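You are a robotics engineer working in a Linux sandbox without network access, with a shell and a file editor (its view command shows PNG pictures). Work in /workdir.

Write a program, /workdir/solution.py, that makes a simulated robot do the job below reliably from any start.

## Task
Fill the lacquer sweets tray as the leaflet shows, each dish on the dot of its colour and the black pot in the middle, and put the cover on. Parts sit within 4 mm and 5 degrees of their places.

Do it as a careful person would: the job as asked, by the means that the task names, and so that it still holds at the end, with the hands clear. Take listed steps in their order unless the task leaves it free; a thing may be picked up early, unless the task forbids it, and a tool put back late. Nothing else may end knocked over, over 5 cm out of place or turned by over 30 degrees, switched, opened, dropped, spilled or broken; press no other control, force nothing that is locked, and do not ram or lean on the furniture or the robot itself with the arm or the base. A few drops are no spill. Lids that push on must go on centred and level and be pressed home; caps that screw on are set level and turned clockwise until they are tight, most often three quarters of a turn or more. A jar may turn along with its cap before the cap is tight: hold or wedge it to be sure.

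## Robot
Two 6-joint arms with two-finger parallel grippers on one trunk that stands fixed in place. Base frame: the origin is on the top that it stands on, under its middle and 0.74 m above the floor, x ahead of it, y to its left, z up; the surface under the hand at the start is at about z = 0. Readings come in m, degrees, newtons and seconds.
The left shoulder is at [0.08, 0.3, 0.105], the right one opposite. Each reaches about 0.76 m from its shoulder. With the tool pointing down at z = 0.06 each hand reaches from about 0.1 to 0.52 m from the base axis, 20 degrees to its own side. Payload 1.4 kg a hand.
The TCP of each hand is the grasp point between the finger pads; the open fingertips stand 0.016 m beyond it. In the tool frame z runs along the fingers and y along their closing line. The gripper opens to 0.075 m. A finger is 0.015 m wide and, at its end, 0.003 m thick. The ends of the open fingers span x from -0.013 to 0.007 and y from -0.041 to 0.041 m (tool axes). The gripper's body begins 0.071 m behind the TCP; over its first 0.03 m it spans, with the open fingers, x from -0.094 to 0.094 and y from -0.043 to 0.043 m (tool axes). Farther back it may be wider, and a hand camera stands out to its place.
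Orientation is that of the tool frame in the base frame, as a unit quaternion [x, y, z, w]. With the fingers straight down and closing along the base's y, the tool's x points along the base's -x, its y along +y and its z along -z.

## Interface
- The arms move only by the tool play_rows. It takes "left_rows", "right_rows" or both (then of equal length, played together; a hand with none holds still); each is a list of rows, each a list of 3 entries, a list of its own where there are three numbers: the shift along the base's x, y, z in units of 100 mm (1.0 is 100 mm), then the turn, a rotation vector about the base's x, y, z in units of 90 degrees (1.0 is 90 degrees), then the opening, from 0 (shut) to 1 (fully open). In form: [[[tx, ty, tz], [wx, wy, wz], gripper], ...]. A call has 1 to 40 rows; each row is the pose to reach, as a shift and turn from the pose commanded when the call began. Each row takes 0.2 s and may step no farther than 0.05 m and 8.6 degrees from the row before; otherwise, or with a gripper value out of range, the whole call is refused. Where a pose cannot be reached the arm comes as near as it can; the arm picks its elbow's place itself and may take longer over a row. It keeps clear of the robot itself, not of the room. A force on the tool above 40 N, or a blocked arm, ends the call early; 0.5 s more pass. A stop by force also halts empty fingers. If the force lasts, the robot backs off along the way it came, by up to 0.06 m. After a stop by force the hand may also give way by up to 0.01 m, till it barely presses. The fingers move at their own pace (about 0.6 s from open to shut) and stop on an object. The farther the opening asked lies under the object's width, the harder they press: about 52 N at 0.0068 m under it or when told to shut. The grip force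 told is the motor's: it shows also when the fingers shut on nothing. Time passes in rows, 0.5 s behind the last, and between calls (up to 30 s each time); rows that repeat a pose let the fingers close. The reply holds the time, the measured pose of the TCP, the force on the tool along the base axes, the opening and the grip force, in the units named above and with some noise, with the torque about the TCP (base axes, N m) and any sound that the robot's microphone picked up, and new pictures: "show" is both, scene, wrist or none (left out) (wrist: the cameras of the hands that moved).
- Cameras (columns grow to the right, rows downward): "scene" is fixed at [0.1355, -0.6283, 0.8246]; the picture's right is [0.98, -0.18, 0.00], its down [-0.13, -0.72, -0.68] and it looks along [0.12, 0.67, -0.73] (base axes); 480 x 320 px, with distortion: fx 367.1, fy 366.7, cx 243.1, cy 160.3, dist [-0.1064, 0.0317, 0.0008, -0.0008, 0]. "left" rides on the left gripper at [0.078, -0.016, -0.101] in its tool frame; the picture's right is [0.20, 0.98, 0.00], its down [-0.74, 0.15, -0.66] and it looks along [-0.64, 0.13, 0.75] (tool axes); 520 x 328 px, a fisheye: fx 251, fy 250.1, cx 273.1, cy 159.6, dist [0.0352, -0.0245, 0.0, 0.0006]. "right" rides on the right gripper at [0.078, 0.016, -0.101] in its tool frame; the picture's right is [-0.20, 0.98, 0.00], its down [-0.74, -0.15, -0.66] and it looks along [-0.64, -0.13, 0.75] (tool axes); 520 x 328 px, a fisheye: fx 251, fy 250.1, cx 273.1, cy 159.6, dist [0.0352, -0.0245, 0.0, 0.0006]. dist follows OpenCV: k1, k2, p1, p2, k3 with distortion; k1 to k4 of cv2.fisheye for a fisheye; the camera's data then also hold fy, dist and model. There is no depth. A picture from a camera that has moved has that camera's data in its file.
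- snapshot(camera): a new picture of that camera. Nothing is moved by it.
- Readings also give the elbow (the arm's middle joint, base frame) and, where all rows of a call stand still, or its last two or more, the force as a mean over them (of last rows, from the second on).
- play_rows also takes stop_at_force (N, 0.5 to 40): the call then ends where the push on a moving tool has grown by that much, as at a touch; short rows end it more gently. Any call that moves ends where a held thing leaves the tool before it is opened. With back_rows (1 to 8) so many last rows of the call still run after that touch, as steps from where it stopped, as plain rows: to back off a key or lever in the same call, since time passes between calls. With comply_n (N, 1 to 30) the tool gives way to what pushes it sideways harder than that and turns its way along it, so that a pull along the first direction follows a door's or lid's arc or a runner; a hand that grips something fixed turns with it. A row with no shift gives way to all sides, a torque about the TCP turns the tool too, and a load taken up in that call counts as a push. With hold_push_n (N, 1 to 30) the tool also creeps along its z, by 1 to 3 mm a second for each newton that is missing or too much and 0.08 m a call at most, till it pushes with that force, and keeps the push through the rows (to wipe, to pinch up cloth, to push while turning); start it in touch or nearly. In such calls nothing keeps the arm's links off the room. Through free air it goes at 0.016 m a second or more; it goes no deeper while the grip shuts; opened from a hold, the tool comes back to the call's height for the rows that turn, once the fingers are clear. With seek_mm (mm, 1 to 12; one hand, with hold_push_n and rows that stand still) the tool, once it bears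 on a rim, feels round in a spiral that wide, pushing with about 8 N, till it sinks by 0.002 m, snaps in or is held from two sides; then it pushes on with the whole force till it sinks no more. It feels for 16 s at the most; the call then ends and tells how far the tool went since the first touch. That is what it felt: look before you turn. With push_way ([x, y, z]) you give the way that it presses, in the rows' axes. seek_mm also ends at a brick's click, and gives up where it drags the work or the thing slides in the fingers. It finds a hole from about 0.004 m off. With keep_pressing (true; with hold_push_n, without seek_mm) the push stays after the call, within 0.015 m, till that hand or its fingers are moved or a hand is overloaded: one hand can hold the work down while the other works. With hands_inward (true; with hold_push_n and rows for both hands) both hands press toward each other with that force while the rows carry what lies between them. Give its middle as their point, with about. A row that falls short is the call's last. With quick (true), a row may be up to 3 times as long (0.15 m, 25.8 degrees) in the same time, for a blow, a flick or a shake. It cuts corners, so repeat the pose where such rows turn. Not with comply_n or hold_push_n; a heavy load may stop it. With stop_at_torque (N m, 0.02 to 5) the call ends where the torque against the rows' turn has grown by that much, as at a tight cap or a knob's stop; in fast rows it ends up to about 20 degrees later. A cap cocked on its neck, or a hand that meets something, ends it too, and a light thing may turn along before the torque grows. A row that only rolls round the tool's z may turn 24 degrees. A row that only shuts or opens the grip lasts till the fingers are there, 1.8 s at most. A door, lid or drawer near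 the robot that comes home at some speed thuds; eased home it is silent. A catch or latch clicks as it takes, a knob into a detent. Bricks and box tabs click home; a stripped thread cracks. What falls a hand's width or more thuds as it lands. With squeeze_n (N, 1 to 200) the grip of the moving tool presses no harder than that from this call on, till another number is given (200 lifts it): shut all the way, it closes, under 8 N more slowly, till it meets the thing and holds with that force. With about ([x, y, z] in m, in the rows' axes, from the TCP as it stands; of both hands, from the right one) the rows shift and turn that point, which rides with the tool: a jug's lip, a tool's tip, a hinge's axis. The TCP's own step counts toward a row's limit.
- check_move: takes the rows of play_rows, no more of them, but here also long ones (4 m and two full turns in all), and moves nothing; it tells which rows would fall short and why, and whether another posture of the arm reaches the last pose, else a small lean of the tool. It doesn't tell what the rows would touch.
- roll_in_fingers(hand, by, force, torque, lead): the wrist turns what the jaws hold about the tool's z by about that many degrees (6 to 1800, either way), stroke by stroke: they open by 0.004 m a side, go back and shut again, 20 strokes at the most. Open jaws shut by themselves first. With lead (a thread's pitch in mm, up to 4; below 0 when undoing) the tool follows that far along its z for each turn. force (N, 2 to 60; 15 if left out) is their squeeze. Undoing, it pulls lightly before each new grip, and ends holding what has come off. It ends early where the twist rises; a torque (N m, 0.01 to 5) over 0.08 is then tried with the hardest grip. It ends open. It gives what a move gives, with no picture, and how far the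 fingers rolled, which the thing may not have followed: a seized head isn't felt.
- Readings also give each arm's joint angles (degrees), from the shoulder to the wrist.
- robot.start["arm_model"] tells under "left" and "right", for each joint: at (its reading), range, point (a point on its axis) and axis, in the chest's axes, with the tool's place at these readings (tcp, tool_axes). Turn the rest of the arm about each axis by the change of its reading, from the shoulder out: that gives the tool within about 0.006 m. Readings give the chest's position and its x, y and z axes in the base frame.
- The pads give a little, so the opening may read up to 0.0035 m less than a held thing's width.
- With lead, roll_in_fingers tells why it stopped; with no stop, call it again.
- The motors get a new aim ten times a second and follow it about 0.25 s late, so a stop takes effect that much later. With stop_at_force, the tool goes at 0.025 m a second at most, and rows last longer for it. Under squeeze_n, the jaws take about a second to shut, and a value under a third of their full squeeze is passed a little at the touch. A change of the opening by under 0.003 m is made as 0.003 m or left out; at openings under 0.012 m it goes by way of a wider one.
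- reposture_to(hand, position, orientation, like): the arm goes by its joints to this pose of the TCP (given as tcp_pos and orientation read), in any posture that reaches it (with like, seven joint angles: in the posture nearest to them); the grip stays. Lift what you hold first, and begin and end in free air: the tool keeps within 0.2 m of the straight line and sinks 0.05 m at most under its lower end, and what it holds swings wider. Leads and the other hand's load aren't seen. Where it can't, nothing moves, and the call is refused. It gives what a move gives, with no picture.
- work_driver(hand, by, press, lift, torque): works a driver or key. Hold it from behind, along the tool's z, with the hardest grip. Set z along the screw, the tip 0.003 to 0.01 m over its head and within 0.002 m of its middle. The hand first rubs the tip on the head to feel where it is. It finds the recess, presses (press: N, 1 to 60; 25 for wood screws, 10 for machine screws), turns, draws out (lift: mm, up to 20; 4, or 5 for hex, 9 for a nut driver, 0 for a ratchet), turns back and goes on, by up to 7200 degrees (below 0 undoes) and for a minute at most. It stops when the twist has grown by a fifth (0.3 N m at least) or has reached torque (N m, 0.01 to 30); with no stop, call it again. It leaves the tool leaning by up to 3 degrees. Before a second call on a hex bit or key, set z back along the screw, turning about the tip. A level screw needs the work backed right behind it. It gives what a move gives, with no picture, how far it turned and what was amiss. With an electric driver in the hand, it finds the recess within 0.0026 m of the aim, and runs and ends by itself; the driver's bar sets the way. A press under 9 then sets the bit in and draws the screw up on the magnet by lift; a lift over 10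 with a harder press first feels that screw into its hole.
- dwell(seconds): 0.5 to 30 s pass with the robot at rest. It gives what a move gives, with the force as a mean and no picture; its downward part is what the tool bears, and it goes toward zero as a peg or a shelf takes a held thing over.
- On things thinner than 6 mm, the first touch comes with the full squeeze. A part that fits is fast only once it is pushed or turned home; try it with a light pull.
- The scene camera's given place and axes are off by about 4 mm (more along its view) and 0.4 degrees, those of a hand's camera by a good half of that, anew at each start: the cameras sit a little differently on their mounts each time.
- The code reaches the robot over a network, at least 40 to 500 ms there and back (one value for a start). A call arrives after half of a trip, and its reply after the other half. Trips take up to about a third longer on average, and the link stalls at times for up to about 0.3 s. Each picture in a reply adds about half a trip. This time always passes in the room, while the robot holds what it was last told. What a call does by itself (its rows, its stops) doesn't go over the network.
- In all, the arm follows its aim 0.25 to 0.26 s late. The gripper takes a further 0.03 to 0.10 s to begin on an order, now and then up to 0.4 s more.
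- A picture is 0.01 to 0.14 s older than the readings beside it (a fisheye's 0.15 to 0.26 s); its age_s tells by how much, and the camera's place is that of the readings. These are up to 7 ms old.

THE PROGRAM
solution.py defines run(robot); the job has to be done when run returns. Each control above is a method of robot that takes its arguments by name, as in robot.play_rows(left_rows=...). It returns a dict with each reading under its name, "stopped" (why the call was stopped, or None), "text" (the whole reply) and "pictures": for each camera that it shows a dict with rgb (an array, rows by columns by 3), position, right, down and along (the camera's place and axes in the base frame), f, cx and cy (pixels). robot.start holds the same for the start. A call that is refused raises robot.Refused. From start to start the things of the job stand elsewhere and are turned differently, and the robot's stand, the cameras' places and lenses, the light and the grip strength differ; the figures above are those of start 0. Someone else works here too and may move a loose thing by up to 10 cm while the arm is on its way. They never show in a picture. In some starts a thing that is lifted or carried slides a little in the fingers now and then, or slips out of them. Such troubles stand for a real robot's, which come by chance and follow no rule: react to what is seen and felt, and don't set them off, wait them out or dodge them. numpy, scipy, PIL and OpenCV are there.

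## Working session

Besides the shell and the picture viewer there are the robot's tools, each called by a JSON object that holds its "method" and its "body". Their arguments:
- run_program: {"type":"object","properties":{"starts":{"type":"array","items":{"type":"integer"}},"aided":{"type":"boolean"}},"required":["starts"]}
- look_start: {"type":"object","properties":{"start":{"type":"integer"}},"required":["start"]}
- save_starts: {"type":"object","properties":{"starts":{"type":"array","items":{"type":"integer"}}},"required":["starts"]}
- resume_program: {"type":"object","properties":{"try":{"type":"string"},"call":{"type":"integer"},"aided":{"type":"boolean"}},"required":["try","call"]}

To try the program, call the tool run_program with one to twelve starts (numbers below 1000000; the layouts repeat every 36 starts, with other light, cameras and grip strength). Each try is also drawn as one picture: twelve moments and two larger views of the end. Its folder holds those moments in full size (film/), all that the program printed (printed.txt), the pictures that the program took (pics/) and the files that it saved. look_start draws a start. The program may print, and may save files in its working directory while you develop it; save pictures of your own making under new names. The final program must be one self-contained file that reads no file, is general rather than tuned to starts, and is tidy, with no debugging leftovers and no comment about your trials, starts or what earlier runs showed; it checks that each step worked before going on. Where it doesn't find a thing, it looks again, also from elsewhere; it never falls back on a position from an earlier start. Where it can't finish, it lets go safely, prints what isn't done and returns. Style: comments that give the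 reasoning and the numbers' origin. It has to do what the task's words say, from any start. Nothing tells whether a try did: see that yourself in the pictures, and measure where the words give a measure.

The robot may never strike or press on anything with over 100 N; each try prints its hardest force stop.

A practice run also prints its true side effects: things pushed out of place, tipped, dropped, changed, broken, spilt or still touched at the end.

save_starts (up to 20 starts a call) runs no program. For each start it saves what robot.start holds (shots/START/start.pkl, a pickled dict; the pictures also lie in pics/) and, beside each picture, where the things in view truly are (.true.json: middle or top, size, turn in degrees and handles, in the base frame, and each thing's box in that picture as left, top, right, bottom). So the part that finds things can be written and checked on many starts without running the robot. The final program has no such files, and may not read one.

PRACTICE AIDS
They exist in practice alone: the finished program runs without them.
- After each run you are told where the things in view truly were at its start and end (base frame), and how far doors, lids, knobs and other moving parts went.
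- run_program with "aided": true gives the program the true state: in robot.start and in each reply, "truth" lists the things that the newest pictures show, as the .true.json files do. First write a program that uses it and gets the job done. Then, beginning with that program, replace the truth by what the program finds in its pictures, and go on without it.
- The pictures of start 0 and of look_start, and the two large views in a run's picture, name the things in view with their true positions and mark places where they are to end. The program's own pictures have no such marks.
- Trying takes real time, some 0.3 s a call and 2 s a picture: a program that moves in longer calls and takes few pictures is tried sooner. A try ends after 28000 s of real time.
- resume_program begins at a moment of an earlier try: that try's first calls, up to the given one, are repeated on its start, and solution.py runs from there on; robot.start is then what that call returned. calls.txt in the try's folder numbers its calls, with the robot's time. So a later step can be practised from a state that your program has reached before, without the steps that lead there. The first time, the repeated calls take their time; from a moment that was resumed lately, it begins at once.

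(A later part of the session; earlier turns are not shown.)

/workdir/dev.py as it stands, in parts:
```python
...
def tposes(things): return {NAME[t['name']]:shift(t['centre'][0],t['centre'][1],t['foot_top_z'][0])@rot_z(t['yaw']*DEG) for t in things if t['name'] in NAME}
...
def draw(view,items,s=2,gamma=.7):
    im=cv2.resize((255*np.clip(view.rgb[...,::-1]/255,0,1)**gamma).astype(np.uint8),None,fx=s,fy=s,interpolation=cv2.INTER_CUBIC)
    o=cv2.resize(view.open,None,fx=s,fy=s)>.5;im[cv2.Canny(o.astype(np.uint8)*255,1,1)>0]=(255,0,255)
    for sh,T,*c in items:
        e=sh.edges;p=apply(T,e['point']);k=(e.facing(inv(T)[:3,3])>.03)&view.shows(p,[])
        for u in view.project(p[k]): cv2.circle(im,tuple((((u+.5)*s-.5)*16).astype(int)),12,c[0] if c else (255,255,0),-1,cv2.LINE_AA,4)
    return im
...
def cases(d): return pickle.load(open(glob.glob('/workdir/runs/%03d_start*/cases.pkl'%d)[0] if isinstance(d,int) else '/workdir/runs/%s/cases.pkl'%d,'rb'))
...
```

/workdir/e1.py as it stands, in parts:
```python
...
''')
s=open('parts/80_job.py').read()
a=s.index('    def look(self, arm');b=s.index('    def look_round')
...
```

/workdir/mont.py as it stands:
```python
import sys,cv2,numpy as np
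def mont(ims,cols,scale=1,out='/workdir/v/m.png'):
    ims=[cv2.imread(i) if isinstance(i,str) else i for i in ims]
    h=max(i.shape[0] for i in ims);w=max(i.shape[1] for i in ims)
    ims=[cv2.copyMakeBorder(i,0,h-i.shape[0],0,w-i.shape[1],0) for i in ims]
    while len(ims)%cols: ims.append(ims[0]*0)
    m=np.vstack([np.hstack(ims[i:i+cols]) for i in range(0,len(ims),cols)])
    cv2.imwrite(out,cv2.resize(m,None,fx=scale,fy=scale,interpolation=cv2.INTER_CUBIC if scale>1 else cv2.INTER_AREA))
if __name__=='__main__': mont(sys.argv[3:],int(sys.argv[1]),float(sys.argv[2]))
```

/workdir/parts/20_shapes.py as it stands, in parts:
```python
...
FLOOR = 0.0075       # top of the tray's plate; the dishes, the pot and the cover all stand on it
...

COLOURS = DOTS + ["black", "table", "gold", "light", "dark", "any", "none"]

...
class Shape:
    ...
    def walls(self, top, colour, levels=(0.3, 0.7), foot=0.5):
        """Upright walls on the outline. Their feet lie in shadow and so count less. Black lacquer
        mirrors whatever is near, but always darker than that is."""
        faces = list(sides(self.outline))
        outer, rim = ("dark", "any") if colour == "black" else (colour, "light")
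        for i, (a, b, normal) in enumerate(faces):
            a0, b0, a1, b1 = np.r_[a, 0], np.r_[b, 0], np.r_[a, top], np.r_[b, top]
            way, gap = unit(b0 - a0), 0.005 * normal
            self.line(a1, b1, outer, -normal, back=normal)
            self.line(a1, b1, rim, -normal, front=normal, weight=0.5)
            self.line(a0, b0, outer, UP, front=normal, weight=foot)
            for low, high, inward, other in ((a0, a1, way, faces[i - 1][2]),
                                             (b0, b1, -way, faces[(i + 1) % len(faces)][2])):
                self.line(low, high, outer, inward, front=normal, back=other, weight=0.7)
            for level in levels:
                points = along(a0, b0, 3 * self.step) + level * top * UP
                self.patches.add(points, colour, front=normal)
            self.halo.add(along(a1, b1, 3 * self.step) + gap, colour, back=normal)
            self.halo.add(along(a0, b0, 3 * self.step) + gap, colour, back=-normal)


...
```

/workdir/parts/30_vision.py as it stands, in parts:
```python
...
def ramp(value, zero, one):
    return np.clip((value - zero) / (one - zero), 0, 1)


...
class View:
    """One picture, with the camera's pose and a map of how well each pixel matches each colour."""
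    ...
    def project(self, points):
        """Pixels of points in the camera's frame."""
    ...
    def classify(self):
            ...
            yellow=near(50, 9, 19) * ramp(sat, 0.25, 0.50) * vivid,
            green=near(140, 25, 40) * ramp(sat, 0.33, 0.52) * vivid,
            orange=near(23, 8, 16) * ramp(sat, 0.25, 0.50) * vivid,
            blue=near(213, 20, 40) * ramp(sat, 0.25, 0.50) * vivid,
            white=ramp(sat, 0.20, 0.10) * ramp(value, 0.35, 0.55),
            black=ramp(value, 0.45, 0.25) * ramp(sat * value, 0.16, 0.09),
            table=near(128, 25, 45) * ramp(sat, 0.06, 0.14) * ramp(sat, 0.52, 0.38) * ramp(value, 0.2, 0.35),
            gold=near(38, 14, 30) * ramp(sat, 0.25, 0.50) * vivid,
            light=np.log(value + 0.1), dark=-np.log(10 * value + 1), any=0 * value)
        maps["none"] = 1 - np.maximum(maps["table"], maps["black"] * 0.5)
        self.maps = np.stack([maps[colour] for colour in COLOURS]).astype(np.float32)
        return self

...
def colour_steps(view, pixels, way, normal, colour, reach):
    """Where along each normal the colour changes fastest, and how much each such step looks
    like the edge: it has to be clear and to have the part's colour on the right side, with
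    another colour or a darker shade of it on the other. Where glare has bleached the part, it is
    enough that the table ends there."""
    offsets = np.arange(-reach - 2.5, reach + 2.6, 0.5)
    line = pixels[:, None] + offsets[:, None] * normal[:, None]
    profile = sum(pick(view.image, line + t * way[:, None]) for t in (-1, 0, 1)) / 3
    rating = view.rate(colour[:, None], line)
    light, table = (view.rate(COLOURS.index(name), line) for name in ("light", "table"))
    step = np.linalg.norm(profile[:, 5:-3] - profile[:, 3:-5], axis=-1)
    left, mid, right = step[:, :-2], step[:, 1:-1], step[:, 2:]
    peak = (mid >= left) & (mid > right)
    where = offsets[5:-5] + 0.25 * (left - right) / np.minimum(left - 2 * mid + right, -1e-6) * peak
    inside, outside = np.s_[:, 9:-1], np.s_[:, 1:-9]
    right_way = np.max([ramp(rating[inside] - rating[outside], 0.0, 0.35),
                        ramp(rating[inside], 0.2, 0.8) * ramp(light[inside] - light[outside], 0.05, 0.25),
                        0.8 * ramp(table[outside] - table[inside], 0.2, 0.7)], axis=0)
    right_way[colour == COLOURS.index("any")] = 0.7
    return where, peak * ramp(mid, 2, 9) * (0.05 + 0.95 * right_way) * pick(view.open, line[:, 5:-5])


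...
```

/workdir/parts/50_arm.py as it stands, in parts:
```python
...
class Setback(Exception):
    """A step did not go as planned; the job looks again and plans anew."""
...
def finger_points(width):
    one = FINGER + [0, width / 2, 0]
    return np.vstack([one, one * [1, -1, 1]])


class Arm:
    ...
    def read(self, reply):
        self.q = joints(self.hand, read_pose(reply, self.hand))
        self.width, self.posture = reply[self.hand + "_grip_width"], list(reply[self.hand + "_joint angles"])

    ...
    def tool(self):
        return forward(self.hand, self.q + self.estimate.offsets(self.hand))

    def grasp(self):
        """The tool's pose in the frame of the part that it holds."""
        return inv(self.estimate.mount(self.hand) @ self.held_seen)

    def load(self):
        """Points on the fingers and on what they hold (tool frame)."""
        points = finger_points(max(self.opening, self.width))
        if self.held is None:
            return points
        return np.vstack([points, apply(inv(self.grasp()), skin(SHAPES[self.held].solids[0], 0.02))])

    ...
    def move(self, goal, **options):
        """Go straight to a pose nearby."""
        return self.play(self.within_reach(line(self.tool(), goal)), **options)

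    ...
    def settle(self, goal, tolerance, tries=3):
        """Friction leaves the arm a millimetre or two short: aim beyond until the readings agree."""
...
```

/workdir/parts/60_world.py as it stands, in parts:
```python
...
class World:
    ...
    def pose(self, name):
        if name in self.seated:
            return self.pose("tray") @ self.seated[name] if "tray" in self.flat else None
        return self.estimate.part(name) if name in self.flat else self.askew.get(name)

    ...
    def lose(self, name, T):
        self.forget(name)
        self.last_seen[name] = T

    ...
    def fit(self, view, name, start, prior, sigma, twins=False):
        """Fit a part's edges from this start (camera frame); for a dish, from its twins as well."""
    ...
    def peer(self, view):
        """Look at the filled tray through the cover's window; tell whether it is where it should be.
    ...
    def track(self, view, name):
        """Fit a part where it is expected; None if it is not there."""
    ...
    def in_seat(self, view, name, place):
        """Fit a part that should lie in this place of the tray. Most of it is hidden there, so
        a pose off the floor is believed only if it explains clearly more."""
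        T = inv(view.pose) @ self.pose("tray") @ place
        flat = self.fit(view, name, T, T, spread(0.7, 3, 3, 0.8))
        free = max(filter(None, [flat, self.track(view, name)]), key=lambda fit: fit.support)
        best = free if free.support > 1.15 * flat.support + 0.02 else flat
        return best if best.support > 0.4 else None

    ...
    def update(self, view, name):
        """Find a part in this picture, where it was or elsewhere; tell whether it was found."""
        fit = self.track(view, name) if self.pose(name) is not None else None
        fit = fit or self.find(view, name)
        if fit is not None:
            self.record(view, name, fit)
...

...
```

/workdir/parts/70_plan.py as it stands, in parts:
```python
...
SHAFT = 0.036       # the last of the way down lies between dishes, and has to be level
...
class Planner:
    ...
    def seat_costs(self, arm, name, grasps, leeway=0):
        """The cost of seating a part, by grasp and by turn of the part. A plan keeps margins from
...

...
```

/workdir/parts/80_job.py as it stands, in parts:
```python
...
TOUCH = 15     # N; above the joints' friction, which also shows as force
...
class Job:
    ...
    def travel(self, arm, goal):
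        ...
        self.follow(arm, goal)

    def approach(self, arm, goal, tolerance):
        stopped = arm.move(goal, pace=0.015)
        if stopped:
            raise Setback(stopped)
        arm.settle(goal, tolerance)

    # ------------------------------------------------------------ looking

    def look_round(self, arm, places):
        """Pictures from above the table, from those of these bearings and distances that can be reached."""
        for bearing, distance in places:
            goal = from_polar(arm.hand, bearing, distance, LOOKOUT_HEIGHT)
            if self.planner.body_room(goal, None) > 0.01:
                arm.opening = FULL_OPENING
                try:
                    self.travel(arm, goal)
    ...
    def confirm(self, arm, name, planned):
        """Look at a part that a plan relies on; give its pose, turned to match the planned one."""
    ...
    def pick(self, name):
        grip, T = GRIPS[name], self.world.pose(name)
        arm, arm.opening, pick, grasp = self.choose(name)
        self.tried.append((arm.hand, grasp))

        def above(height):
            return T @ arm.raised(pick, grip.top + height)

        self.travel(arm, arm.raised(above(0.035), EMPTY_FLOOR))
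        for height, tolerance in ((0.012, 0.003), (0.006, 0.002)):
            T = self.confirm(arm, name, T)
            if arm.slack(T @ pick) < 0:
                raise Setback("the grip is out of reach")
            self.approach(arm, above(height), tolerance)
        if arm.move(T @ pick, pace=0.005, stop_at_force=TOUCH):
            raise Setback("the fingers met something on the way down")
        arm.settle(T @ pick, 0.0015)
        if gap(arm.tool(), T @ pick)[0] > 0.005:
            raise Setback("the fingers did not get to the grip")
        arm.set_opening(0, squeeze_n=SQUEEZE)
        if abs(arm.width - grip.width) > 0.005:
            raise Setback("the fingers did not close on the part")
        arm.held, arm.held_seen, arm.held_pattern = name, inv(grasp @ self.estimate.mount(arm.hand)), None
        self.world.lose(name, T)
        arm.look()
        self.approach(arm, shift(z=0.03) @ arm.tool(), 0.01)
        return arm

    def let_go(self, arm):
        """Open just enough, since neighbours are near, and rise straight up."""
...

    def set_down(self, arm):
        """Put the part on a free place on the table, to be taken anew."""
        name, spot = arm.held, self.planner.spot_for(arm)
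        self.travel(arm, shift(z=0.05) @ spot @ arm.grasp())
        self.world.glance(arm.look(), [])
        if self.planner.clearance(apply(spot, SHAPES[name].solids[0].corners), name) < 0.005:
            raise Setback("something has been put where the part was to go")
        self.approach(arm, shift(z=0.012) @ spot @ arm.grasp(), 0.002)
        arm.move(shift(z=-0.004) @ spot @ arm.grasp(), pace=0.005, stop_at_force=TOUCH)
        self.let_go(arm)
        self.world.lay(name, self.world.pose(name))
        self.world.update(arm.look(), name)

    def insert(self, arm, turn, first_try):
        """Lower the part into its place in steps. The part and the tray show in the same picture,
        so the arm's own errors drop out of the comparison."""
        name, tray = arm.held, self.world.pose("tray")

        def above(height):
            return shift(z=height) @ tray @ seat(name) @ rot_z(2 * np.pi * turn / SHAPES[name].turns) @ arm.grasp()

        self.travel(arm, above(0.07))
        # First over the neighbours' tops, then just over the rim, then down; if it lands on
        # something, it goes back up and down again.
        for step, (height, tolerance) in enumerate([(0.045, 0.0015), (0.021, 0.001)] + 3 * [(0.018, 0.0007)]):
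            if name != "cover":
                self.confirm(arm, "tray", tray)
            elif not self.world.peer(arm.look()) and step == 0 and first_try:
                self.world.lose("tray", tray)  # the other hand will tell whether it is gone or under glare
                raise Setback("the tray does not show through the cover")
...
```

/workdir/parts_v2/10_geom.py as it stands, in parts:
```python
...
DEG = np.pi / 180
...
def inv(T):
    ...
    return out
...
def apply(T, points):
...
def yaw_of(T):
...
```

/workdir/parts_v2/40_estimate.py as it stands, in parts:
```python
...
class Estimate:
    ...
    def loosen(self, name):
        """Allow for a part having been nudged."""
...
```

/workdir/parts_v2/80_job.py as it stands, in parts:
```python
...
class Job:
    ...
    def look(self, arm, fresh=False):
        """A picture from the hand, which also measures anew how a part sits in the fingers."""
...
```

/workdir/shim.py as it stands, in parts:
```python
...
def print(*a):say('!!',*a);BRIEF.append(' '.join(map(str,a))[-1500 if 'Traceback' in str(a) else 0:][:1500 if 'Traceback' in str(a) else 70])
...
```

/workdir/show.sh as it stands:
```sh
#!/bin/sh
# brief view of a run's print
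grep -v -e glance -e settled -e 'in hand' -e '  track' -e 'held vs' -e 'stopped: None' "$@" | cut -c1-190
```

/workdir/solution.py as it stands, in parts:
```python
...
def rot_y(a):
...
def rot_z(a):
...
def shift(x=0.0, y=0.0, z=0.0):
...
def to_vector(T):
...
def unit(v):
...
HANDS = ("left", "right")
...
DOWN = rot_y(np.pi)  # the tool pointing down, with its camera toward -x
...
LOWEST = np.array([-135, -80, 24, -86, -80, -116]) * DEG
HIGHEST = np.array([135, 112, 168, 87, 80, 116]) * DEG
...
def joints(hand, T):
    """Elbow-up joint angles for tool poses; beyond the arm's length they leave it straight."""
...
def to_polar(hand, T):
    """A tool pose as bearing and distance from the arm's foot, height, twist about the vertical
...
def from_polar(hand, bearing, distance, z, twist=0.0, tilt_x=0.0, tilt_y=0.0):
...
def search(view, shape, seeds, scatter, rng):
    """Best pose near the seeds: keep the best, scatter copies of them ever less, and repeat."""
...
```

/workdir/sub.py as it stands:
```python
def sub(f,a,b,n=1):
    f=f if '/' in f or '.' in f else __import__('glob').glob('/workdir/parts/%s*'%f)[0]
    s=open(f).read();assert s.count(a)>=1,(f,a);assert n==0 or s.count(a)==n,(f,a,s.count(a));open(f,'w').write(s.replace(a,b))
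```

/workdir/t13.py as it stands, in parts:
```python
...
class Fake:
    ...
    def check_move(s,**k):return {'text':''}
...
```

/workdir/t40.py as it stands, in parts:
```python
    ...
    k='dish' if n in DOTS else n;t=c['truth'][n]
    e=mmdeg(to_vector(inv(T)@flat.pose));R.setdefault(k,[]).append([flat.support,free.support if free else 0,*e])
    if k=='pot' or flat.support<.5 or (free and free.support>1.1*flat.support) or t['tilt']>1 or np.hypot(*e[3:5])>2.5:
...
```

```bash
cd /workdir; cat > e7.py <<'E'
from sub import sub
sub('20','"light", "dark", "any", "none"]','"any", "none", "light"]')
sub('20','''Their feet lie in shadow and so count less. Black lacquer
        mirrors whatever is near, but always darker than that is."""''','''Their feet lie in shadow and so count less. Black lacquer
        mirrors whatever is near, so its edges can have any colour."""''')
sub('20','''("dark", "any") if''','''("any", "any") if''')
sub('30','light=np.log(value + 0.1), dark=-np.log(10 * value + 1), any=0 * value)','any=0 * value, light=np.log(value + 0.1))')
sub('30','''    enough that the table ends there."""''','''    enough that the table ends there. For black parts any step counts, and most one from the
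    table to something darker."""''')
sub('30','''    right_way = np.max([ramp(rating[inside] - rating[outside], 0.0, 0.35),
                        ramp(rating[inside], 0.2, 0.8) * ramp(light[inside] - light[outside], 0.05, 0.25),
                        0.8 * ramp(table[outside] - table[inside], 0.2, 0.7)], axis=0)
    right_way[colour == COLOURS.index("any")] = 0.7
''','''    lighter = light[inside] - light[outside]
    coloured = np.max([ramp(rating[inside] - rating[outside], 0.0, 0.35),
                       ramp(rating[inside], 0.2, 0.8) * ramp(lighter, 0.05, 0.25),
                       0.8 * ramp(table[outside] - table[inside], 0.2, 0.7)], axis=0)
    black = np.maximum(0.7, ramp(table[outside], 0.3, 0.8) * ramp(lighter, -0.1, -0.3))
    right_way = np.where(colour[:, None] == COLOURS.index("any"), black, coloured)
''')
sub('60','''        free = max(filter(None, [flat, self.track(view, name)]), key=lambda fit: fit.support)
        best = free if free.support > 1.15 * flat.support + 0.02 else flat
        return best if best.support > 0.4 else None''','''        free = self.track(view, name)
        if free and free.support > 1.15 * flat.support + 0.02 and (inv(T) @ free.pose)[2, 3] > -0.003:
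            return free
        return flat if flat.support > 0.4 and flat.match > 0.07 else None''')
s=open('parts/80_job.py').read()
a=s.index('        self.travel(arm, above(0.07))');b=s.index('        self.let_go(arm)\n        self.estimate.loosen')
s=s[:a]+'''        def measure(strictly=False):
            nonlocal tray
            if name != "cover":
                self.confirm(arm, "tray", tray)
            elif not self.world.peer(arm.look()) and strictly:
                self.world.lose("tray", tray)  # the other hand will tell whether it is gone or under glare
                raise Setback("the tray does not show through the cover")
            tray = self.world.pose("tray")

        self.travel(arm, above(0.07))
        # First over the neighbours' tops, then just over the rim, then down.
        for height, tolerance in ((0.045, 0.0015), (0.021, 0.001), (0.018, 0.0007)):
            measure(strictly=first_try and height > SHAFT)
            if not np.isfinite(self.planner.seat_costs(arm, name, arm.grasp()[None], leeway=3)[0, turn]):
                raise Setback("the place cannot be reached with this grip")
            self.lower(arm, above(height), tolerance)
        arm.move(above(-0.002), pace=0.005, stop_at_force=TOUCH)
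        self.estimate.loosen("tray")
        measure()
        if (arm.tool() @ inv(arm.grasp()))[2, 3] > FLOOR + 0.004:  # the ribs are 9 mm high
            raise Setback("it did not go down into its place")
'''+s[b:]
open('parts/80_job.py','w').write(s)
sub('80','''    # ------------------------------------------------------------ looking
''','''    def lower(self, arm, goal, tolerance):
        """Approach a pose where something may be in the way; the soft arm then stays behind."""
        if arm.move(goal, pace=0.005, stop_at_force=TOUCH) or arm.tool()[2, 3] > goal[2, 3] + 0.007:
            raise Setback("something was in the way")
        arm.settle(goal, tolerance)

    # ------------------------------------------------------------ looking
''')
sub('80','''        if arm.move(T @ pick, pace=0.005, stop_at_force=TOUCH):
            raise Setback("the fingers met something on the way down")
        arm.settle(T @ pick, 0.0015)
''','''        self.lower(arm, T @ pick, 0.0015)
''')
E
python3 e7.py; sed -i 's/flat.support,free.support if free else 0,\*e\])/flat.support,free.support if free else 0,flat.match,*e])/; s/if k==.pot. or flat.support/if flat.match<.2 or flat.support/' t40.py; python3 t40.py | cut -c1-170; grep -h "stopped: None" runs/017*/diag.txt | grep stop_at | head -8; grep -h "stopped:" runs/01[67]*/diag.txt | grep -v "stopped: None" | cut -c1-250
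```

```text
016_start2 263 pot true [ 0.00  0.00  0.50] 0 flat 0.61 [ 2.06 -1.10 -0.26] free None None
017_start1 92 red true [ 2.12  0.80  0.50] 0 flat 0.93 [-0.66  0.40  0.24] free 0.93 [-0.70  1.50 -0.40 -1.20 -0.30 -3.10]
017_start16 340 pot true [ 2.73 -2.35 -1.50] 42 flat 0.43 [-2.09  0.30  2.64] free None None
017_start35 175 green true [ 1.25 -0.03  0.50] 0 flat 0.55 [-0.40  0.24  0.93] free 0.63 [ 6.10  3.30 -0.70 -2.00  4.50  0.90]
017_start6 90 red true [ 1.97 -0.10  0.50] 0 flat 0.96 [-0.05  0.39  0.81] free 0.96 [-0.30  1.10  0.10 -0.50  0.40 -1.90]
dish 102 [[ 0.55  0.61  0.16 -0.53 -0.78 -0.70 -2.08 -1.04 -1.67]
 [ 0.82  0.82  0.31 -0.29 -0.50 -0.42 -0.72 -0.42 -1.16]
 [ 0.93  0.93  0.47 -0.01 -0.07  0.04  0.08  0.35 -0.67]
 [ 1.00  1.00  0.65  0.45  0.63  0.67  1.35  1.57  0.43]]
pot 17 [[ 0.43  0.00  0.00 -0.17 -0.55 -2.09 -1.10 -0.61 -0.67]
 [ 0.54  0.27  0.18 -0.15 -0.29 -1.60 -0.59 -0.39 -0.33]
 [ 0.61  0.62  0.39  0.02  0.02 -0.11  0.27  0.06  0.17]
 [ 0.71  0.71  0.52  0.54  0.35  2.06  1.22  2.64  0.52]]
cover 14 [[ 0.79  0.78  0.47 -0.40 -0.32 -0.65 -0.84 -1.12 -2.21]
 [ 0.85  0.85  0.53 -0.31 -0.26 -0.54 -0.57 -0.92 -1.23]
 [ 0.91  0.90  0.58 -0.07 -0.02 -0.05  0.16 -0.12  0.17]
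 [ 0.97  0.97  0.66  0.38  0.33  0.32  1.44  1.49  2.46]]
 41    95    play left {'stop_at_force': 15} stopped: None width 74.9 F [ -0.8  -1.3   1.9] [ -0.1   0.1   0.2][ -0.1   0.3  -0.6]
 48   110    play left {'stop_at_force': 15} stopped: None width 55.7 F [  2.5  -2.6  10.0] [  0.2  -0.0   0.4][  1.3   1.1  -5.0]
 58   130    play left {'stop_at_force': 15} stopped: None width 74.6 F [ -0.4   0.7   2.6] [  0.1  -0.0  -0.2][ -0.2   0.3  -1.4]
 74   156    play left {'stop_at_force': 15} stopped: None width 55.7 F [  2.6  -2.5   2.7] [  0.2  -0.1  -0.1][ -0.1  -0.7  -2.4]
 85   173    play left {'stop_at_force': 15} stopped: None width 74.6 F [ -1.2  -0.4   1.3] [  0.3  -0.0  -0.2][  0.4  -0.5  -1.0]
 97   193    play left {'stop_at_force': 15} stopped: None width 55.7 F [  3.1  -2.8   5.3] [  0.3   0.0   0.1][ -0.8   0.1  -1.8]
108   211    play left {'stop_at_force': 15} stopped: None width 74.6 F [ -0.4  -0.1   1.9] [ -0.2  -0.0   0.0][  0.9   0.2  -1.5]
121   233    play left {'stop_at_force': 15} stopped: None width 55.7 F [ -0.1  -1.5   7.3] [  0.0   0.0   0.3][ -0.8  -0.6  -1.4]
 49   110    play left {'stop_at_force': 15} stopped: stopped in row 4 (left hand): the force on the tool changed by as much as was asked; the commanded pose now lies on the row's line, as far along as the tool got width 55.7 F [ -3.0   6.4  -1.3] [ 
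199   344    play left {} stopped: left hand out of reach, approached as far as the arm can width 74.6 F [ -0.8   0.0   1.3] [ -0.1   0.1   0.0][ -0.1  -0.0  -6.2]
205   361    play right {} stopped: right hand out of reach, approached as far as the arm can width 74.9 F [  0.1  -1.5   1.5] [ -0.4  -0.0  -0.6][  1.2  -2.0 -13.3]
220   384    play left {} stopped: left hand out of reach, approached as far as the arm can width 74.6 F [  0.2  -2.7   1.7] [  0.2   0.4  -0.0][  0.7  -0.7  -2.9]
226   402    play right {} stopped: right hand out of reach, approached as far as the arm can width 74.9 F [ -0.7   1.7   1.3] [ -0.2   0.5  -0.3][ -0.2  -0.2  -9.8]
236   417    play right {} stopped: right hand out of reach, approached as far as the arm can width 74.9 F [ -1.0   0.8  -0.8] [ -0.0   0.5   0.1][  0.7   1.7  -8.1]
244   438    play left {} stopped: left hand out of reach, approached as far as the arm can width 74.6 F [ -0.4  -2.7   2.3] [  0.0   0.3  -0.1][ -1.2  -1.1  -4.6]
250   456    play right {} stopped: right hand out of reach, approached as far as the arm can width 74.9 F [  0.3  -0.8   0.9] [  0.2  -0.3  -0.4][  2.2  -0.3 -12.0]
259   469    play right {} stopped: right hand out of reach, approached as far as the arm can width 74.9 F [ -0.5   1.1   2.0] [  0.6   0.6   0.2][ -1.4   1.2  -9.7]
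269   492    play left {} stopped: left hand out of reach, approached as far as the arm can width 74.6 F [  1.7  -4.2   0.8] [ -0.0   0.3  -0.5][ -3.1   0.8  -6.8]
275   510    play right {} stopped: right hand out of reach, approached as far as the arm can width 74.9 F [ -0.8   0.4   1.5] [ -0.0   0.3  -0.3][  1.4  -0.3 -13.9]
286   530    play left {} stopped: left hand out of reach, approached as far as the arm can width 74.6 F [ -0.3   4.4  -0.3] [  0.1   0.1  -0.1][ -1.3  -0.7  -4.6]
292   549    play right {} stopped: right hand out of reach, approached as far as the arm can width 74.9 F [ -0.4   0.7   1.5] [ -0.2   0.4  -0.3][  0.1  -0.2  -9.9]
302   570    play left {} stopped: left hand out of reach, approached as far as the arm can width 74.6 F [ -1.0   0.1   0.7] [  0.3   0.1   0.0][ -0.3  -1.0  -4.5]
308   589    play right {} stopped: right hand out of reach, approached as far as the arm can width 74.9 F [  0.4   0.4   2.2] [ -0.0  -0.5  -0.1][  1.8  -1.3 -12.7]
281   488    play right {'stop_at_force': 15} stopped: stopped in row 5 (right hand): the force on the tool changed by as much as was asked; the commanded pose now lies on the row's line, as far along as the tool got width 25.3 F [ -1.6  -1.0   0.4] 
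308   545    play left {'stop_at_force': 15} stopped: stopped in row 5 (left hand): the force on the tool changed by as much as was asked; the commanded pose now lies on the row's line, as far along as the tool got width 25.4 F [  0.2   0.8   2.0] [ 
195   401    play right {'stop_at_force': 15} stopped: stopped in row 3 (right hand): the force on the tool changed by as much as was asked; the commanded pose now lies on the row's line, as far along as the tool got width 55.5 F [ -6.1  -3.3   1.5] 
201   410    play right {'stop_at_force': 15} stopped: stopped in row 3 (right hand): the force on the tool changed by as much as was asked; the commanded pose now lies on the row's line, as far along as the tool got width 55.5 F [ -5.5  -3.5   1.5] 
207   419    play right {'stop_at_force': 15} stopped: stopped in row 3 (right hand): the force on the tool changed by as much as was asked; the commanded pose now lies on the row's line, as far along as the tool got width 55.5 F [  1.0  -2.4   2.5] 
 47    92    play right {'stop_at_force': 15} stopped: stopped in row 5 (right hand): the force on the tool changed by as much as was asked; the commanded pose now lies on the row's line, as far along as the tool got width 55.6 F [  0.1  -0.3   1.6] 
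141   225    play left {'stop_at_force': 15} stopped: stopped in row 5 (left hand): the force on the tool changed by as much as was asked; the commanded pose now lies on the row's line, as far along as the tool got width 55.6 F [  0.4  -3.5   3.1] [ 
167   266    play right {'stop_at_force': 15} stopped: stopped in row 5 (right hand): the force on the tool changed by as much as was asked; the commanded pose now lies on the row's line, as far along as the tool got width 55.6 F [ -1.5   0.7   2.2] 
182   278    play left {'stop_at_force': 15} stopped: stopped in row 4 (left hand): the force on the tool changed by as much as was asked; the commanded pose now lies on the row's line, as far along as the tool got width 55.4 F [ -1.4   1.1   0.7] [ 
272   401    play left {'stop_at_force': 15} stopped: stopped in row 4 (left hand): the force on the tool changed by as much as was asked; the commanded pose now lies on the row's line, as far along as the tool got width 49.5 F [ -8.7   0.5  -0.3] [ 
284   414    play left {'stop_at_force': 15} stopped: stopped in row 3 (left hand): the force on the tool changed by as much as was asked; the commanded pose now lies on the row's line, as far along as the tool got width 49.5 F [ -4.0   2.0  -0.3] [ 
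335   488    play right {'stop_at_force': 15} stopped: stopped in row 5 (right hand): the force on the tool changed by as much as was asked; the commanded pose now lies on the row's line, as far along as the tool got width 25.4 F [ -3.2  -4.5  -1.4] 
106   196    play left {'stop_at_force': 15} stopped: stopped in row 5 (left hand): the force on the tool changed by as much as was asked; the commanded pose now lies on the row's line, as far along as the tool got width 55.6 F [ -0.1   0.7   0.7] [ 
267   462    play right {'stop_at_force': 15} stopped: stopped in row 5 (right hand): the force on the tool changed by as much as was asked; the commanded pose now lies on the row's line, as far along as the tool got width 25.1 F [ -1.4  -0.6   1.3] 
331   562    play left {'stop_at_force': 15} stopped: stopped in row 5 (left hand): the force on the tool changed by as much as was asked; the commanded pose now lies on the row's line, as far along as the tool got width 49.5 F [ -2.9   7.0   2.0] [ 
337   570    play left {'stop_at_force': 15} stopped: stopped in row 6 (left hand): the force on the tool changed by as much as was asked; the commanded pose now lies on the row's line, as far along as the tool got width 49.5 F [ -1.9  -0.7   3.2] [ 
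116   216    play right {'stop_at_force': 15} stopped: stopped in row 5 (right hand): the force on the tool changed by as much as was asked; the commanded pose now lies on the row's line, as far along as the tool got width 55.6 F [ -0.8   0.6   2.7] 
205   375    play right {'stop_at_force': 15} stopped: stopped in row 5 (right hand): the force on the tool changed by as much as was asked; the commanded pose now lies on the row's line, as far along as the tool got width 55.6 F [  1.0   0.2   1.7] 
259   458    play left {'stop_at_force': 15} stopped: stopped in row 5 (left hand): the force on the tool changed by as much as was asked; the commanded pose now lies on the row's line, as far along as the tool got width 55.6 F [ -1.8   0.0  -0.7] [ 
335   575    play right {'stop_at_force': 15} stopped: stopped in row 5 (right hand): the force on the tool changed by as much as was asked; the commanded pose now lies on the row's line, as far along as the tool got width 55.6 F [ -1.6   1.0   1.8] 
464   768    play left {'stop_at_force': 15} stopped: stopped in row 5 (left hand): the force on the tool changed by as much as was asked; the commanded pose now lies on the row's line, as far along as the tool got width 49.6 F [ -2.2   0.9  -0.1] [ 
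145   260    play left {'stop_at_force': 15} stopped: stopped in row 5 (left hand): the force on the tool changed by as much as was asked; the commanded pose now lies on the row's line, as far along as the tool got width 55.8 F [ -0.4  -0.2   1.4] [ 
260   397    play right {'stop_at_force': 15} stopped: stopped in row 8 (right hand): the force on the tool changed by as much as was asked; the commanded pose now lies on the row's line, as far along as the tool got width 69.3 F [  8.4  -0.1   6.4] 
251   447    play right {'stop_at_force': 15} stopped: stopped in row 4 (right hand): the force on the tool changed by as much as was asked; the commanded pose now lies on the row's line, as far along as the tool got width 25.5 F [ -5.8  -4.3  -3.4] 
291   532    play right {'stop_at_force': 15} stopped: stopped in row 4 (right hand): the force on the tool changed by as much as was asked; the commanded pose now lies on the row's line, as far along as the tool got width 25.5 F [ -3.5  -4.1   0.7] 
118   200    play left {'stop_at_force': 15} stopped: stopped in row 5 (left hand): the force on the tool changed by as much as was asked; the commanded pose now lies on the row's line, as far along as the tool got width 55.5 F [ -6.6   5.5  -2.3] [ 
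201   318    play right {'stop_at_force': 15} stopped: stopped in row 5 (right hand): the force on the tool changed by as much as was asked; the commanded pose now lies on the row's line, as far along as the tool got width 55.6 F [ -0.1   0.2   1.6] 
237   371    play right {'stop_at_force': 15} stopped: stopped in row 5 (right hand): the force on the tool changed by as much as was asked; the commanded pose now lies on the row's line, as far along as the tool got width 55.6 F [  0.9   0.2   1.7] 
110   186    play left {'stop_at_force': 15} stopped: stopped in row 5 (left hand): the force on the tool changed by as much as was asked; the commanded pose now lies on the row's line, as far along as the tool got width 55.5 F [  1.1   2.0   1.2] [ 
```

```bash
cd /workdir; grep "check" runs/017_start0/diag.txt | cut -c11-150 | sed 's/[0-9]\.[0-9]*/#/g; s/row [0-9]*/row/g' | sort | uniq -c | sort -rn | head -5 | cut -c1-200; grep "check" runs/017_start0/diag.txt | sed -n '1p;30p;100p' | cut -c1-200; python3 - <<'E'
exec(open('dev.py').read())
import json
for s in range(36):
    f=glob.glob('shots/%d/**/*.true.json'%s,recursive=True);th={}
    for g in f:
        j=json.load(open(g));j=j if isinstance(j,list) else j.get('things',j)
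        th.update(tposes(j))
    for n,T in th.items():
        if T[0,3]<.13 and abs(T[1,3])<.5 :print(s,n,T[:2,3]*1e3,'yaw %.0f'%(yaw_of(T)/DEG))
import cv2
im=cv2.imread('start0/pics/000_scene.png');cv2.imwrite('v/m.png',cv2.resize(im,None,fx=1.6,fy=1.6) if im.shape[1]<600 else im)
E
```

```text
   1121     check right # row: the arm would meet the robot's body; short by # m and # degrees; no clear posture reaches the last pose 
    805     check left # row: the arm would meet the robot's body; short by # m and # degrees; no clear posture reaches the last pose f
    475    check right # row: the arm would meet the robot's body; short by # m and # degrees; no clear posture reaches the last pose f
    329    check left # row: the arm would meet the robot's body; short by # m and # degrees; no clear posture reaches the last pose fr
     20     check right # row: the arm would meet the robot's body; short by # m and # degrees; no clear posture reaches the last pose f
180   335    check right 0.075 row 28: the arm would meet the robot's body; short by 0.004 m and 0.0 degrees; no clear posture reaches the last pose from here)
209   335    check left 0.075 row 29: the arm would meet the robot's body; short by 0.009 m and 0.0 degrees; no clear posture reaches the last pose from here)
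279   335    check right 0.075 row 29: the arm would meet the robot's body; short by 0.013 m and 0.0 degrees; no clear posture reaches the last pose from here)
0 blue [  68.00 -151.00] yaw 24
1 orange [ 126.00  489.00] yaw -142
2 yellow [ 104.00   25.00] yaw -96
5 orange [ 128.00  105.00] yaw 168
6 yellow [ 118.00 -120.00] yaw -41
6 pot [ 101.00  111.00] yaw -161
7 green [ 115.00  499.00] yaw 147
8 blue [ 93.00 -91.00] yaw 168
11 blue [ 116.00   53.00] yaw -113
11 white [  95.00  474.00] yaw -1
13 red [ 129.00   86.00] yaw -91
14 red [ 124.00   61.00] yaw -105
15 white [  90.00  108.00] yaw -6
20 white [ 120.00  107.00] yaw 96
21 white [  68.00  110.00] yaw 85
22 white [  84.00  110.00] yaw -78
23 white [  86.00  465.00] yaw 12
26 green [ 128.00  457.00] yaw -67
27 green [  40.00  130.00] yaw -65
```

View /workdir/v/m.png

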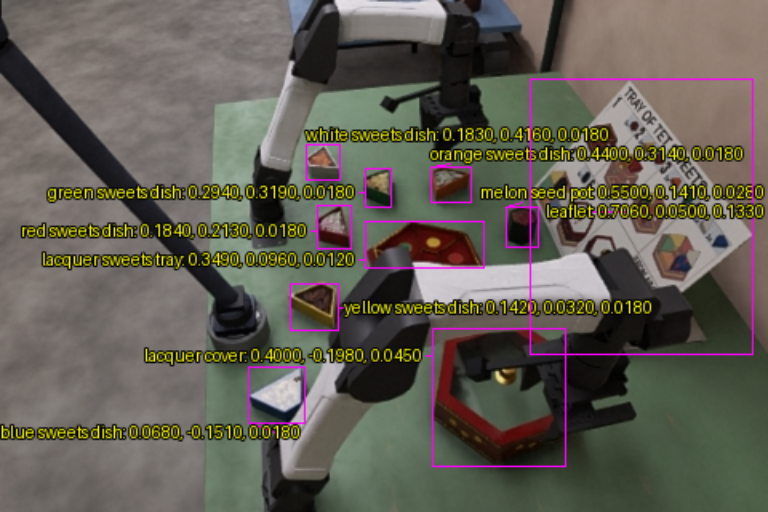

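```bash
cd /workdir; cp solution.py sol_keep.py; cat parts/10* parts/15* > solution.py; cat >> solution.py <<'E'
import re,pickle
def read_pose(reply, hand):
    T = shift(*reply[hand + "_tcp_pos"]);T[:3, :3] = Rotation.from_quat(reply[hand + "_orientation"]).as_matrix();return T
def run(robot):
    out=[]
    for hand in HANDS:
        C=read_pose(robot.start,hand);a=to_polar(hand,C)
        for x in (.02,.068,.11):
            for z in (.035,.06):
              for yaw in (-60,-30,0,30,60,90,120,150,180,210,270):
                for tilt in (0,-25,25):
                  for op in (0,1):
                    if (x!=.068 or z!=.035) and (tilt or yaw%60):continue
                    G=[shift(x,y,z)@rot_z(yaw*DEG)@DOWN@rot_y(tilt*DEG) for y in np.linspace(-.10,-.199,34)]
                    q=joints(hand,G[17])
                    if np.minimum(q-LOWEST,HIGHEST-q).min()<-3*DEG:continue
                    b=to_polar(hand,G[0]);b[2]=.12
                    W=[from_polar(hand,*(a+s*(b-a))) for s in np.linspace(0,1,7)[1:]]+G
                    rows,turn=[],np.zeros(3)
                    for T in W:
                        s=to_vector(T@inv(C))[:3];turn=min(s,s-2*np.pi*unit(s),key=lambda v:np.linalg.norm(v-turn))
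                        rows.append([(10*(T[:3,3]-C[:3,3])).tolist(),(turn/(90*DEG)).tolist(),op])
                    r=robot.check_move(**{hand+'_rows':rows});out.append((hand,x,z,yaw,tilt,op,r.get(hand+' hand would fall short')))
    pickle.dump(out,open('chk.pkl','wb'));print(len(out))
E
```

```text
(no output)
```

{"method": "run_program", "body": {"starts": [0], "aided": true}}

```text
start 0: the program ran to its end; ended at 52 s after 160 calls; force stops 0; side effects: none; picture: runs/018_start0/film.png
truly, at the start (base frame, m): lacquer sweets tray middle [0.349, 0.096, 0.012], turned -87.0 degrees; red sweets dish middle [0.184, 0.213, 0.018], turned -88.0 degrees; yellow sweets dish middle [0.142, 0.032, 0.018], turned 138.0 degrees; green sweets dish middle [0.294, 0.319, 0.018], turned -100.0 degrees; orange sweets dish middle [0.44, 0.314, 0.018], turned -154.0 degrees; blue sweets dish middle [0.068, -0.151, 0.018], turned 24.0 degrees; white sweets dish middle [0.183, 0.416, 0.018], turned -77.0 degrees; melon seed pot middle [0.55, 0.141, 0.028], turned -99.0 degrees; lacquer cover middle [0.4, -0.198, 0.045], turned -112.0 degrees; leaflet middle [0.706, 0.05, 0.133], turned -93.0 degrees
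truly, at the end (base frame, m): lacquer sweets tray middle [0.349, 0.096, 0.012], turned -87.0 degrees; red sweets dish middle [0.184, 0.213, 0.018], turned -88.0 degrees; yellow sweets dish middle [0.142, 0.032, 0.018], turned 138.0 degrees; green sweets dish middle [0.294, 0.319, 0.018], turned -100.0 degrees; orange sweets dish middle [0.44, 0.314, 0.018], turned -154.0 degrees; blue sweets dish middle [0.068, -0.151, 0.018], turned 24.0 degrees; white sweets dish middle [0.183, 0.416, 0.018], turned -77.0 degrees; melon seed pot middle [0.55, 0.141, 0.028], turned -99.0 degrees; lacquer cover middle [0.4, -0.198, 0.045], turned -112.0 degrees; leaflet middle [0.706, 0.05, 0.133], turned -93.0 degrees
160
```

```bash
cd /workdir; cp solution.py probe_base.py; cp sol_keep.py solution.py; python3 - <<'E'
import pickle,re,numpy as np
O=pickle.load(open('runs/018_start0/chk.pkl','rb'));Y=np.linspace(-100,-199,34);D={}
print([o[-1] for o in O if o[-1]][0][:200])
for h,x,z,yaw,t,op,r in O:
    if r is None:s='ok'
    else:
        k=int(re.search(r'row (\d+)',r).group(1));s=('%.0f'%Y[k-7] if k>6 else 'way')+('b' if 'body' in r else 's' if 'itself' in r else 'r')
    D.setdefault((h,x,z,t,op),[]).append('%d:%s'%(yaw,s))
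for k,v in D.items():print(*k,' '.join(v))
E
```

```text
row 6, 7, 8, 9, 10, 11, 12, 28, 29, 30, 31, 32, 33, 34, 35, 36, 37, 38, 39, 40 (row 6: joint 4 at its end (1 is at the shoulder); short by 0.012 m and 1.0 degrees; no clear posture reaches the last po
left 0.02 0.035 0 0 -60:wayr 0:-139b 180:-157b
left 0.02 0.035 0 1 -60:wayr 0:-139b 180:-157b
left 0.02 0.06 0 0 -60:wayr 0:-157b 180:-163b
left 0.02 0.06 0 1 -60:wayr 0:-157b 180:-163b
left 0.068 0.035 0 0 -60:-133b -30:-130b 0:-142b 30:-154b 150:-100b 180:-142b 210:-127b 270:wayr
left 0.068 0.035 0 1 -60:-133b -30:-130b 0:-142b 30:-154b 150:-100b 180:-142b 210:-127b 270:wayr
left 0.068 0.035 -25 0 -60:wayb -30:-142b 0:-139b 180:-142b 210:-142b 270:-181b
left 0.068 0.035 -25 1 -60:wayb -30:-142b 0:-139b 180:-142b 210:-142b 270:-181b
left 0.068 0.035 25 0 0:wayr 30:wayr 150:wayr 180:wayr
left 0.068 0.035 25 1 0:wayr 30:wayr 150:wayr 180:wayr
left 0.068 0.06 0 0 -60:-139r 0:-148b 180:-148b
left 0.068 0.06 0 1 -60:-139r 0:-148b 180:-148b
left 0.11 0.035 0 0 -60:wayr 0:-175r 180:-142b
left 0.11 0.035 0 1 -60:wayr 0:-175r 180:-142b
left 0.11 0.06 0 0 0:-172r 180:-163b
left 0.11 0.06 0 1 0:-172r 180:-163b
right 0.02 0.035 0 0 0:-142b 60:-100b 120:wayb 180:wayb
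right 0.02 0.035 0 1 0:-142b 60:-100b 120:wayb 180:wayb
right 0.02 0.06 0 0 0:-154b 60:-100b 120:wayb 180:wayb
right 0.02 0.06 0 1 0:-154b 60:-100b 120:wayb 180:wayb
right 0.068 0.035 25 0 -60:wayr -30:-124b 0:-142b 30:-157b 60:wayr 90:wayr 120:wayr 150:wayb 180:wayb 210:-109b
right 0.068 0.035 25 1 -60:wayr -30:-124b 0:-142b 30:-157b 60:wayr 90:wayr 120:wayr 150:wayb 180:wayb 210:-109b
right 0.068 0.035 0 0 -30:-133b 0:-142b 30:-154b 60:-184b 90:-100b 120:-100b 150:-100b 180:-142b 210:-127b
right 0.068 0.035 0 1 -30:-133b 0:-142b 30:-154b 60:-184b 90:-100b 120:-100b 150:-100b 180:-142b 210:-127b
right 0.068 0.035 -25 0 0:-139b 30:-142b 60:-172b 90:-100b 120:-139b 150:-139b 180:-142b
right 0.068 0.035 -25 1 0:-139b 30:-142b 60:-172b 90:-100b 120:-139b 150:-139b 180:-142b
right 0.068 0.06 0 0 0:-148b 60:-184b 120:-172b 180:-148b
right 0.068 0.06 0 1 0:-148b 60:-184b 120:-172b 180:-148b
right 0.11 0.035 0 0 -60:wayr 0:-175b 60:-172b 120:-160b 180:-142b
right 0.11 0.035 0 1 -60:wayr 0:-175b 60:-172b 120:-160b 180:-142b
right 0.11 0.06 0 0 -60:wayr 0:-181b 60:-184b 120:-166b 180:-163b
right 0.11 0.06 0 1 -60:wayr 0:-181b 60:-184b 120:-166b 180:-163b
```

```bash
cd /workdir; cat > t46.py <<'E'
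exec(open('dev.py').read())
import re
from scipy.optimize import least_squares
O=pickle.load(open('runs/018_start0/chk.pkl','rb'));Y=np.linspace(-.100,-.199,34);D=[]
for h,x,z,yaw,t,op,r in O:
    if r is None or op or 'body' not in r:continue
    k=int(re.search(r'row (\d+)',r).group(1))
    if k>7:D.append((h,x,z,yaw,t,Y[k-7]+.0015))
T=np.array([shift(x,y,z)@rot_z(yaw*DEG)@DOWN@rot_y(t*DEG) for h,x,z,yaw,t,y in D])
def dist(p,T):
    d,e,h,r,a,b,t=p[:7];P=apply(T,np.array([[d,e,h],[d,-e,h]]))-[.06,-.3,0]
    return np.linalg.norm(np.maximum(np.abs(P)-[a,b,t],0),axis=-1).min(-1)-r
best=None;rng=np.random.default_rng(0)
for k in range(40):
    s=least_squares(lambda p:np.r_[dist(p,T)*1e3,(p[4:]-[.036,.1,.02])*100],np.array([-.028,.02,-.04,.05,.036,.1,.02])+rng.normal(size=7)*.012,loss='soft_l1',x_scale=.01)
    if best is None or s.cost<best.cost:best=s
print(best.x*1e3,best.cost)
r=dist(best.x,T)*1e3;print(len(r),np.abs(r).mean());print([(d[0][0],*d[1:5],round(e,1)) for d,e in zip(D,r.tolist()) if abs(e)>2])
E
python3 t46.py
```

```text
[  15.00   66.04   35.57    0.01   65.81  149.52   24.42] 6.299261386337551
49 0.00947771097924889
[]
```

```bash
cd /workdir; sed -i 's/return np.linalg.norm(np.maximum(np.abs(P)-\[a,b,t\],0),axis=-1).min(-1)-r/Q=np.abs(P)-[a,b,t];return (np.linalg.norm(np.maximum(Q,0),axis=-1)+np.minimum(Q.max(-1),0)).min(-1)-r/' t46.py; python3 t46.py
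```

```text
[-21.53  10.02 -46.55   1.14  68.91 149.26 105.27] 132.3723697808157
49 2.9582361580102807
[('l', 0.02, 0.035, 0, 0, 2.1), ('l', 0.02, 0.035, 180, 0, -8.5), ('l', 0.068, 0.035, -60, 0, -5.6), ('l', 0.068, 0.035, 0, -25, 2.1), ('l', 0.068, 0.035, 210, 0, 4.7), ('l', 0.068, 0.035, 270, -25, -20.1), ('r', 0.068, 0.035, 0, -25, 2.1), ('r', 0.068, 0.035, 30, 25, 5.0), ('r', 0.068, 0.035, 60, 0, -19.3), ('r', 0.068, 0.035, 60, -25, -20.1), ('r', 0.068, 0.035, 120, -25, 7.0), ('r', 0.068, 0.035, 150, -25, 3.3), ('r', 0.068, 0.035, 210, 0, 4.7), ('r', 0.068, 0.035, 210, 25, 13.8), ('r', 0.11, 0.035, 120, 0, 4.7)]
```

```bash
cd /workdir; cat >> t46.py <<'E'
def dist(p,T):
    w,r,a,b,t=p;P=apply(T,finger_points(w))-[.06,-.3,0]
    Q=np.abs(P)-[a,b,t];return (np.linalg.norm(np.maximum(Q,0),axis=-1)+np.minimum(Q.max(-1),0)).min(-1)-r
for fixw in (0,1):
  best=None
  for k in range(25):
    p0=np.array([.075,.005,.036,.1,.06])
    s=least_squares(lambda p:np.r_[dist(p,T)*1e3,(p-p0)*[30+1e4*fixw,30,30,30,30]],p0+rng.normal(size=5)*.012,loss='soft_l1',x_scale=.01)
    if best is None or s.cost<best.cost:best=s
  print(best.x*1e3,best.cost)
  r=dist(best.x,T)*1e3;print(len(r),np.abs(r).mean());print([(d[0][0],*d[1:5],round(e,1)) for d,e in zip(D,r.tolist()) if abs(e)>2])
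E
sed -i 's/for k in range(40)/for k in range(1)/' t46.py; python3 t46.py | tail -6
```

```text
[ 49.79 -10.80  36.21 129.31  81.48] 105.18167875407553
49 2.7834887391907297
[('l', 0.02, 0.06, 0, 0, -2.7), ('l', 0.02, 0.06, 180, 0, 2.5), ('l', 0.068, 0.035, -30, -25, 2.3), ('l', 0.068, 0.035, 0, -25, 2.4), ('l', 0.068, 0.035, 30, 0, -7.0), ('l', 0.068, 0.035, 210, 0, 3.9), ('l', 0.068, 0.035, 210, -25, 2.3), ('l', 0.068, 0.035, 270, -25, -8.5), ('r', 0.068, 0.035, 0, -25, 2.4), ('r', 0.068, 0.035, 30, 0, -7.0), ('r', 0.068, 0.035, 30, -25, -5.1), ('r', 0.068, 0.035, 30, 25, -5.3), ('r', 0.068, 0.035, 60, -25, -7.3), ('r', 0.068, 0.035, 120, -25, -3.7), ('r', 0.068, 0.035, 150, -25, -3.7), ('r', 0.068, 0.035, 210, 0, 3.9), ('r', 0.068, 0.06, 120, 0, -11.6), ('r', 0.11, 0.035, 0, 0, 7.1), ('r', 0.11, 0.035, 60, 0, 10.4), ('r', 0.11, 0.035, 120, 0, -2.7), ('r', 0.11, 0.06, 0, 0, 10.8), ('r', 0.11, 0.06, 60, 0, 2.6)]
[74.98 39.40 -2.05 69.15 62.38] 125.48216848282495
49 3.1868238804116404
[('l', 0.02, 0.06, 0, 0, -2.6), ('l', 0.068, 0.035, -30, -25, 2.2), ('l', 0.068, 0.035, 30, 0, -3.4), ('l', 0.068, 0.035, 180, 0, -2.0), ('l', 0.068, 0.035, 210, 0, 3.6), ('l', 0.068, 0.035, 210, -25, 7.9), ('l', 0.068, 0.035, 270, -25, 4.7), ('l', 0.068, 0.06, 180, 0, -2.4), ('r', 0.02, 0.035, 0, 0, -2.1), ('r', 0.068, 0.035, 0, 25, 3.4), ('r', 0.068, 0.035, 30, 0, -3.4), ('r', 0.068, 0.035, 30, -25, -12.1), ('r', 0.068, 0.035, 60, -25, -10.1), ('r', 0.068, 0.035, 150, -25, -4.8), ('r', 0.068, 0.035, 180, 0, -2.0), ('r', 0.068, 0.035, 210, 0, 3.6), ('r', 0.068, 0.06, 60, 0, 4.8), ('r', 0.068, 0.06, 180, 0, -2.4), ('r', 0.11, 0.035, 60, 0, 28.6), ('r', 0.11, 0.06, 0, 0, 2.4), ('r', 0.11, 0.06, 60, 0, 20.8)]
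```

```bash
cd /workdir; ./show.sh runs/017_start14/diag.txt | grep -v "in seat" | tail -22 | cut -c1-150; python3 - <<'E'
exec(open('dev.py').read())
C=cases('017_start14');ims=[]
for i,c in C.items():
    for n,t in c['truth'].items():
        if n!='leaflet' and t['tilt']>60:
            v=View(c['pic']);p=apply(inv(c['cam']),np.array([t['centre']]));u=v.project(p)[0]
            if p[0,2]>0 and 40<u[0]<480 and 10<u[1]<270 and np.linalg.norm(p)<.4:
                im=cv2.copyMakeBorder(draw(v,[],3),200,200,200,200,0);u=(u*3).astype(int);im=im[u[1]:u[1]+400,u[0]:u[0]+400].copy();cv2.putText(im,str(i),(5,15),0,.5,(255,255,255));ims.append(im);last=t
print(last,len(ims));mont(ims[:8],4,.8)
E
```

```text
103   183    detect orange True NONE 
105   186    detect orange False NONE 
105   186    detect orange True NONE 
107   190    detect orange False NONE 
107   190    detect orange True NONE 
109   194    detect orange False NONE 
109   194    detect orange True sup 0.71 amt  31 match 0.48 [ 24.7  79.7 -51.7][454.1 363.8  13.7]
109   194 !! orange: no grip reaches both the part and its place
109   194 !! orange: no grip reaches both the part and its place
109   194 !! orange: no grip reaches both the part and its place
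109   194 !! orange: no grip reaches both the part and its place
109   194 !! orange: no grip reaches both the part and its place
109   194 !! orange: no grip reaches both the part and its place
109   194 !! orange: no grip reaches both the part and its place
109   194 !! orange: no grip reaches both the part and its place
109   194 !! orange: no grip reaches both the part and its place
109   194 !! orange: no grip reaches both the part and its place
109   194 !! orange: no grip reaches both the part and its place
109   194 !! orange: no grip reaches both the part and its place
109   194 !! orange: no grip reaches both the part and its place
110   200 !! Not in place: orange, green, white, blue, pot, cover
110   200 !! cpu 59 real 530
{'name': 'orange sweets dish', 'centre': [0.471, 0.366, 0.028], 'size': [0.094, 0.056, 0.036], 'yaw': 49.0, 'tilt': 90, 'foot_top_z': [0.0, 0.056]} 4
```

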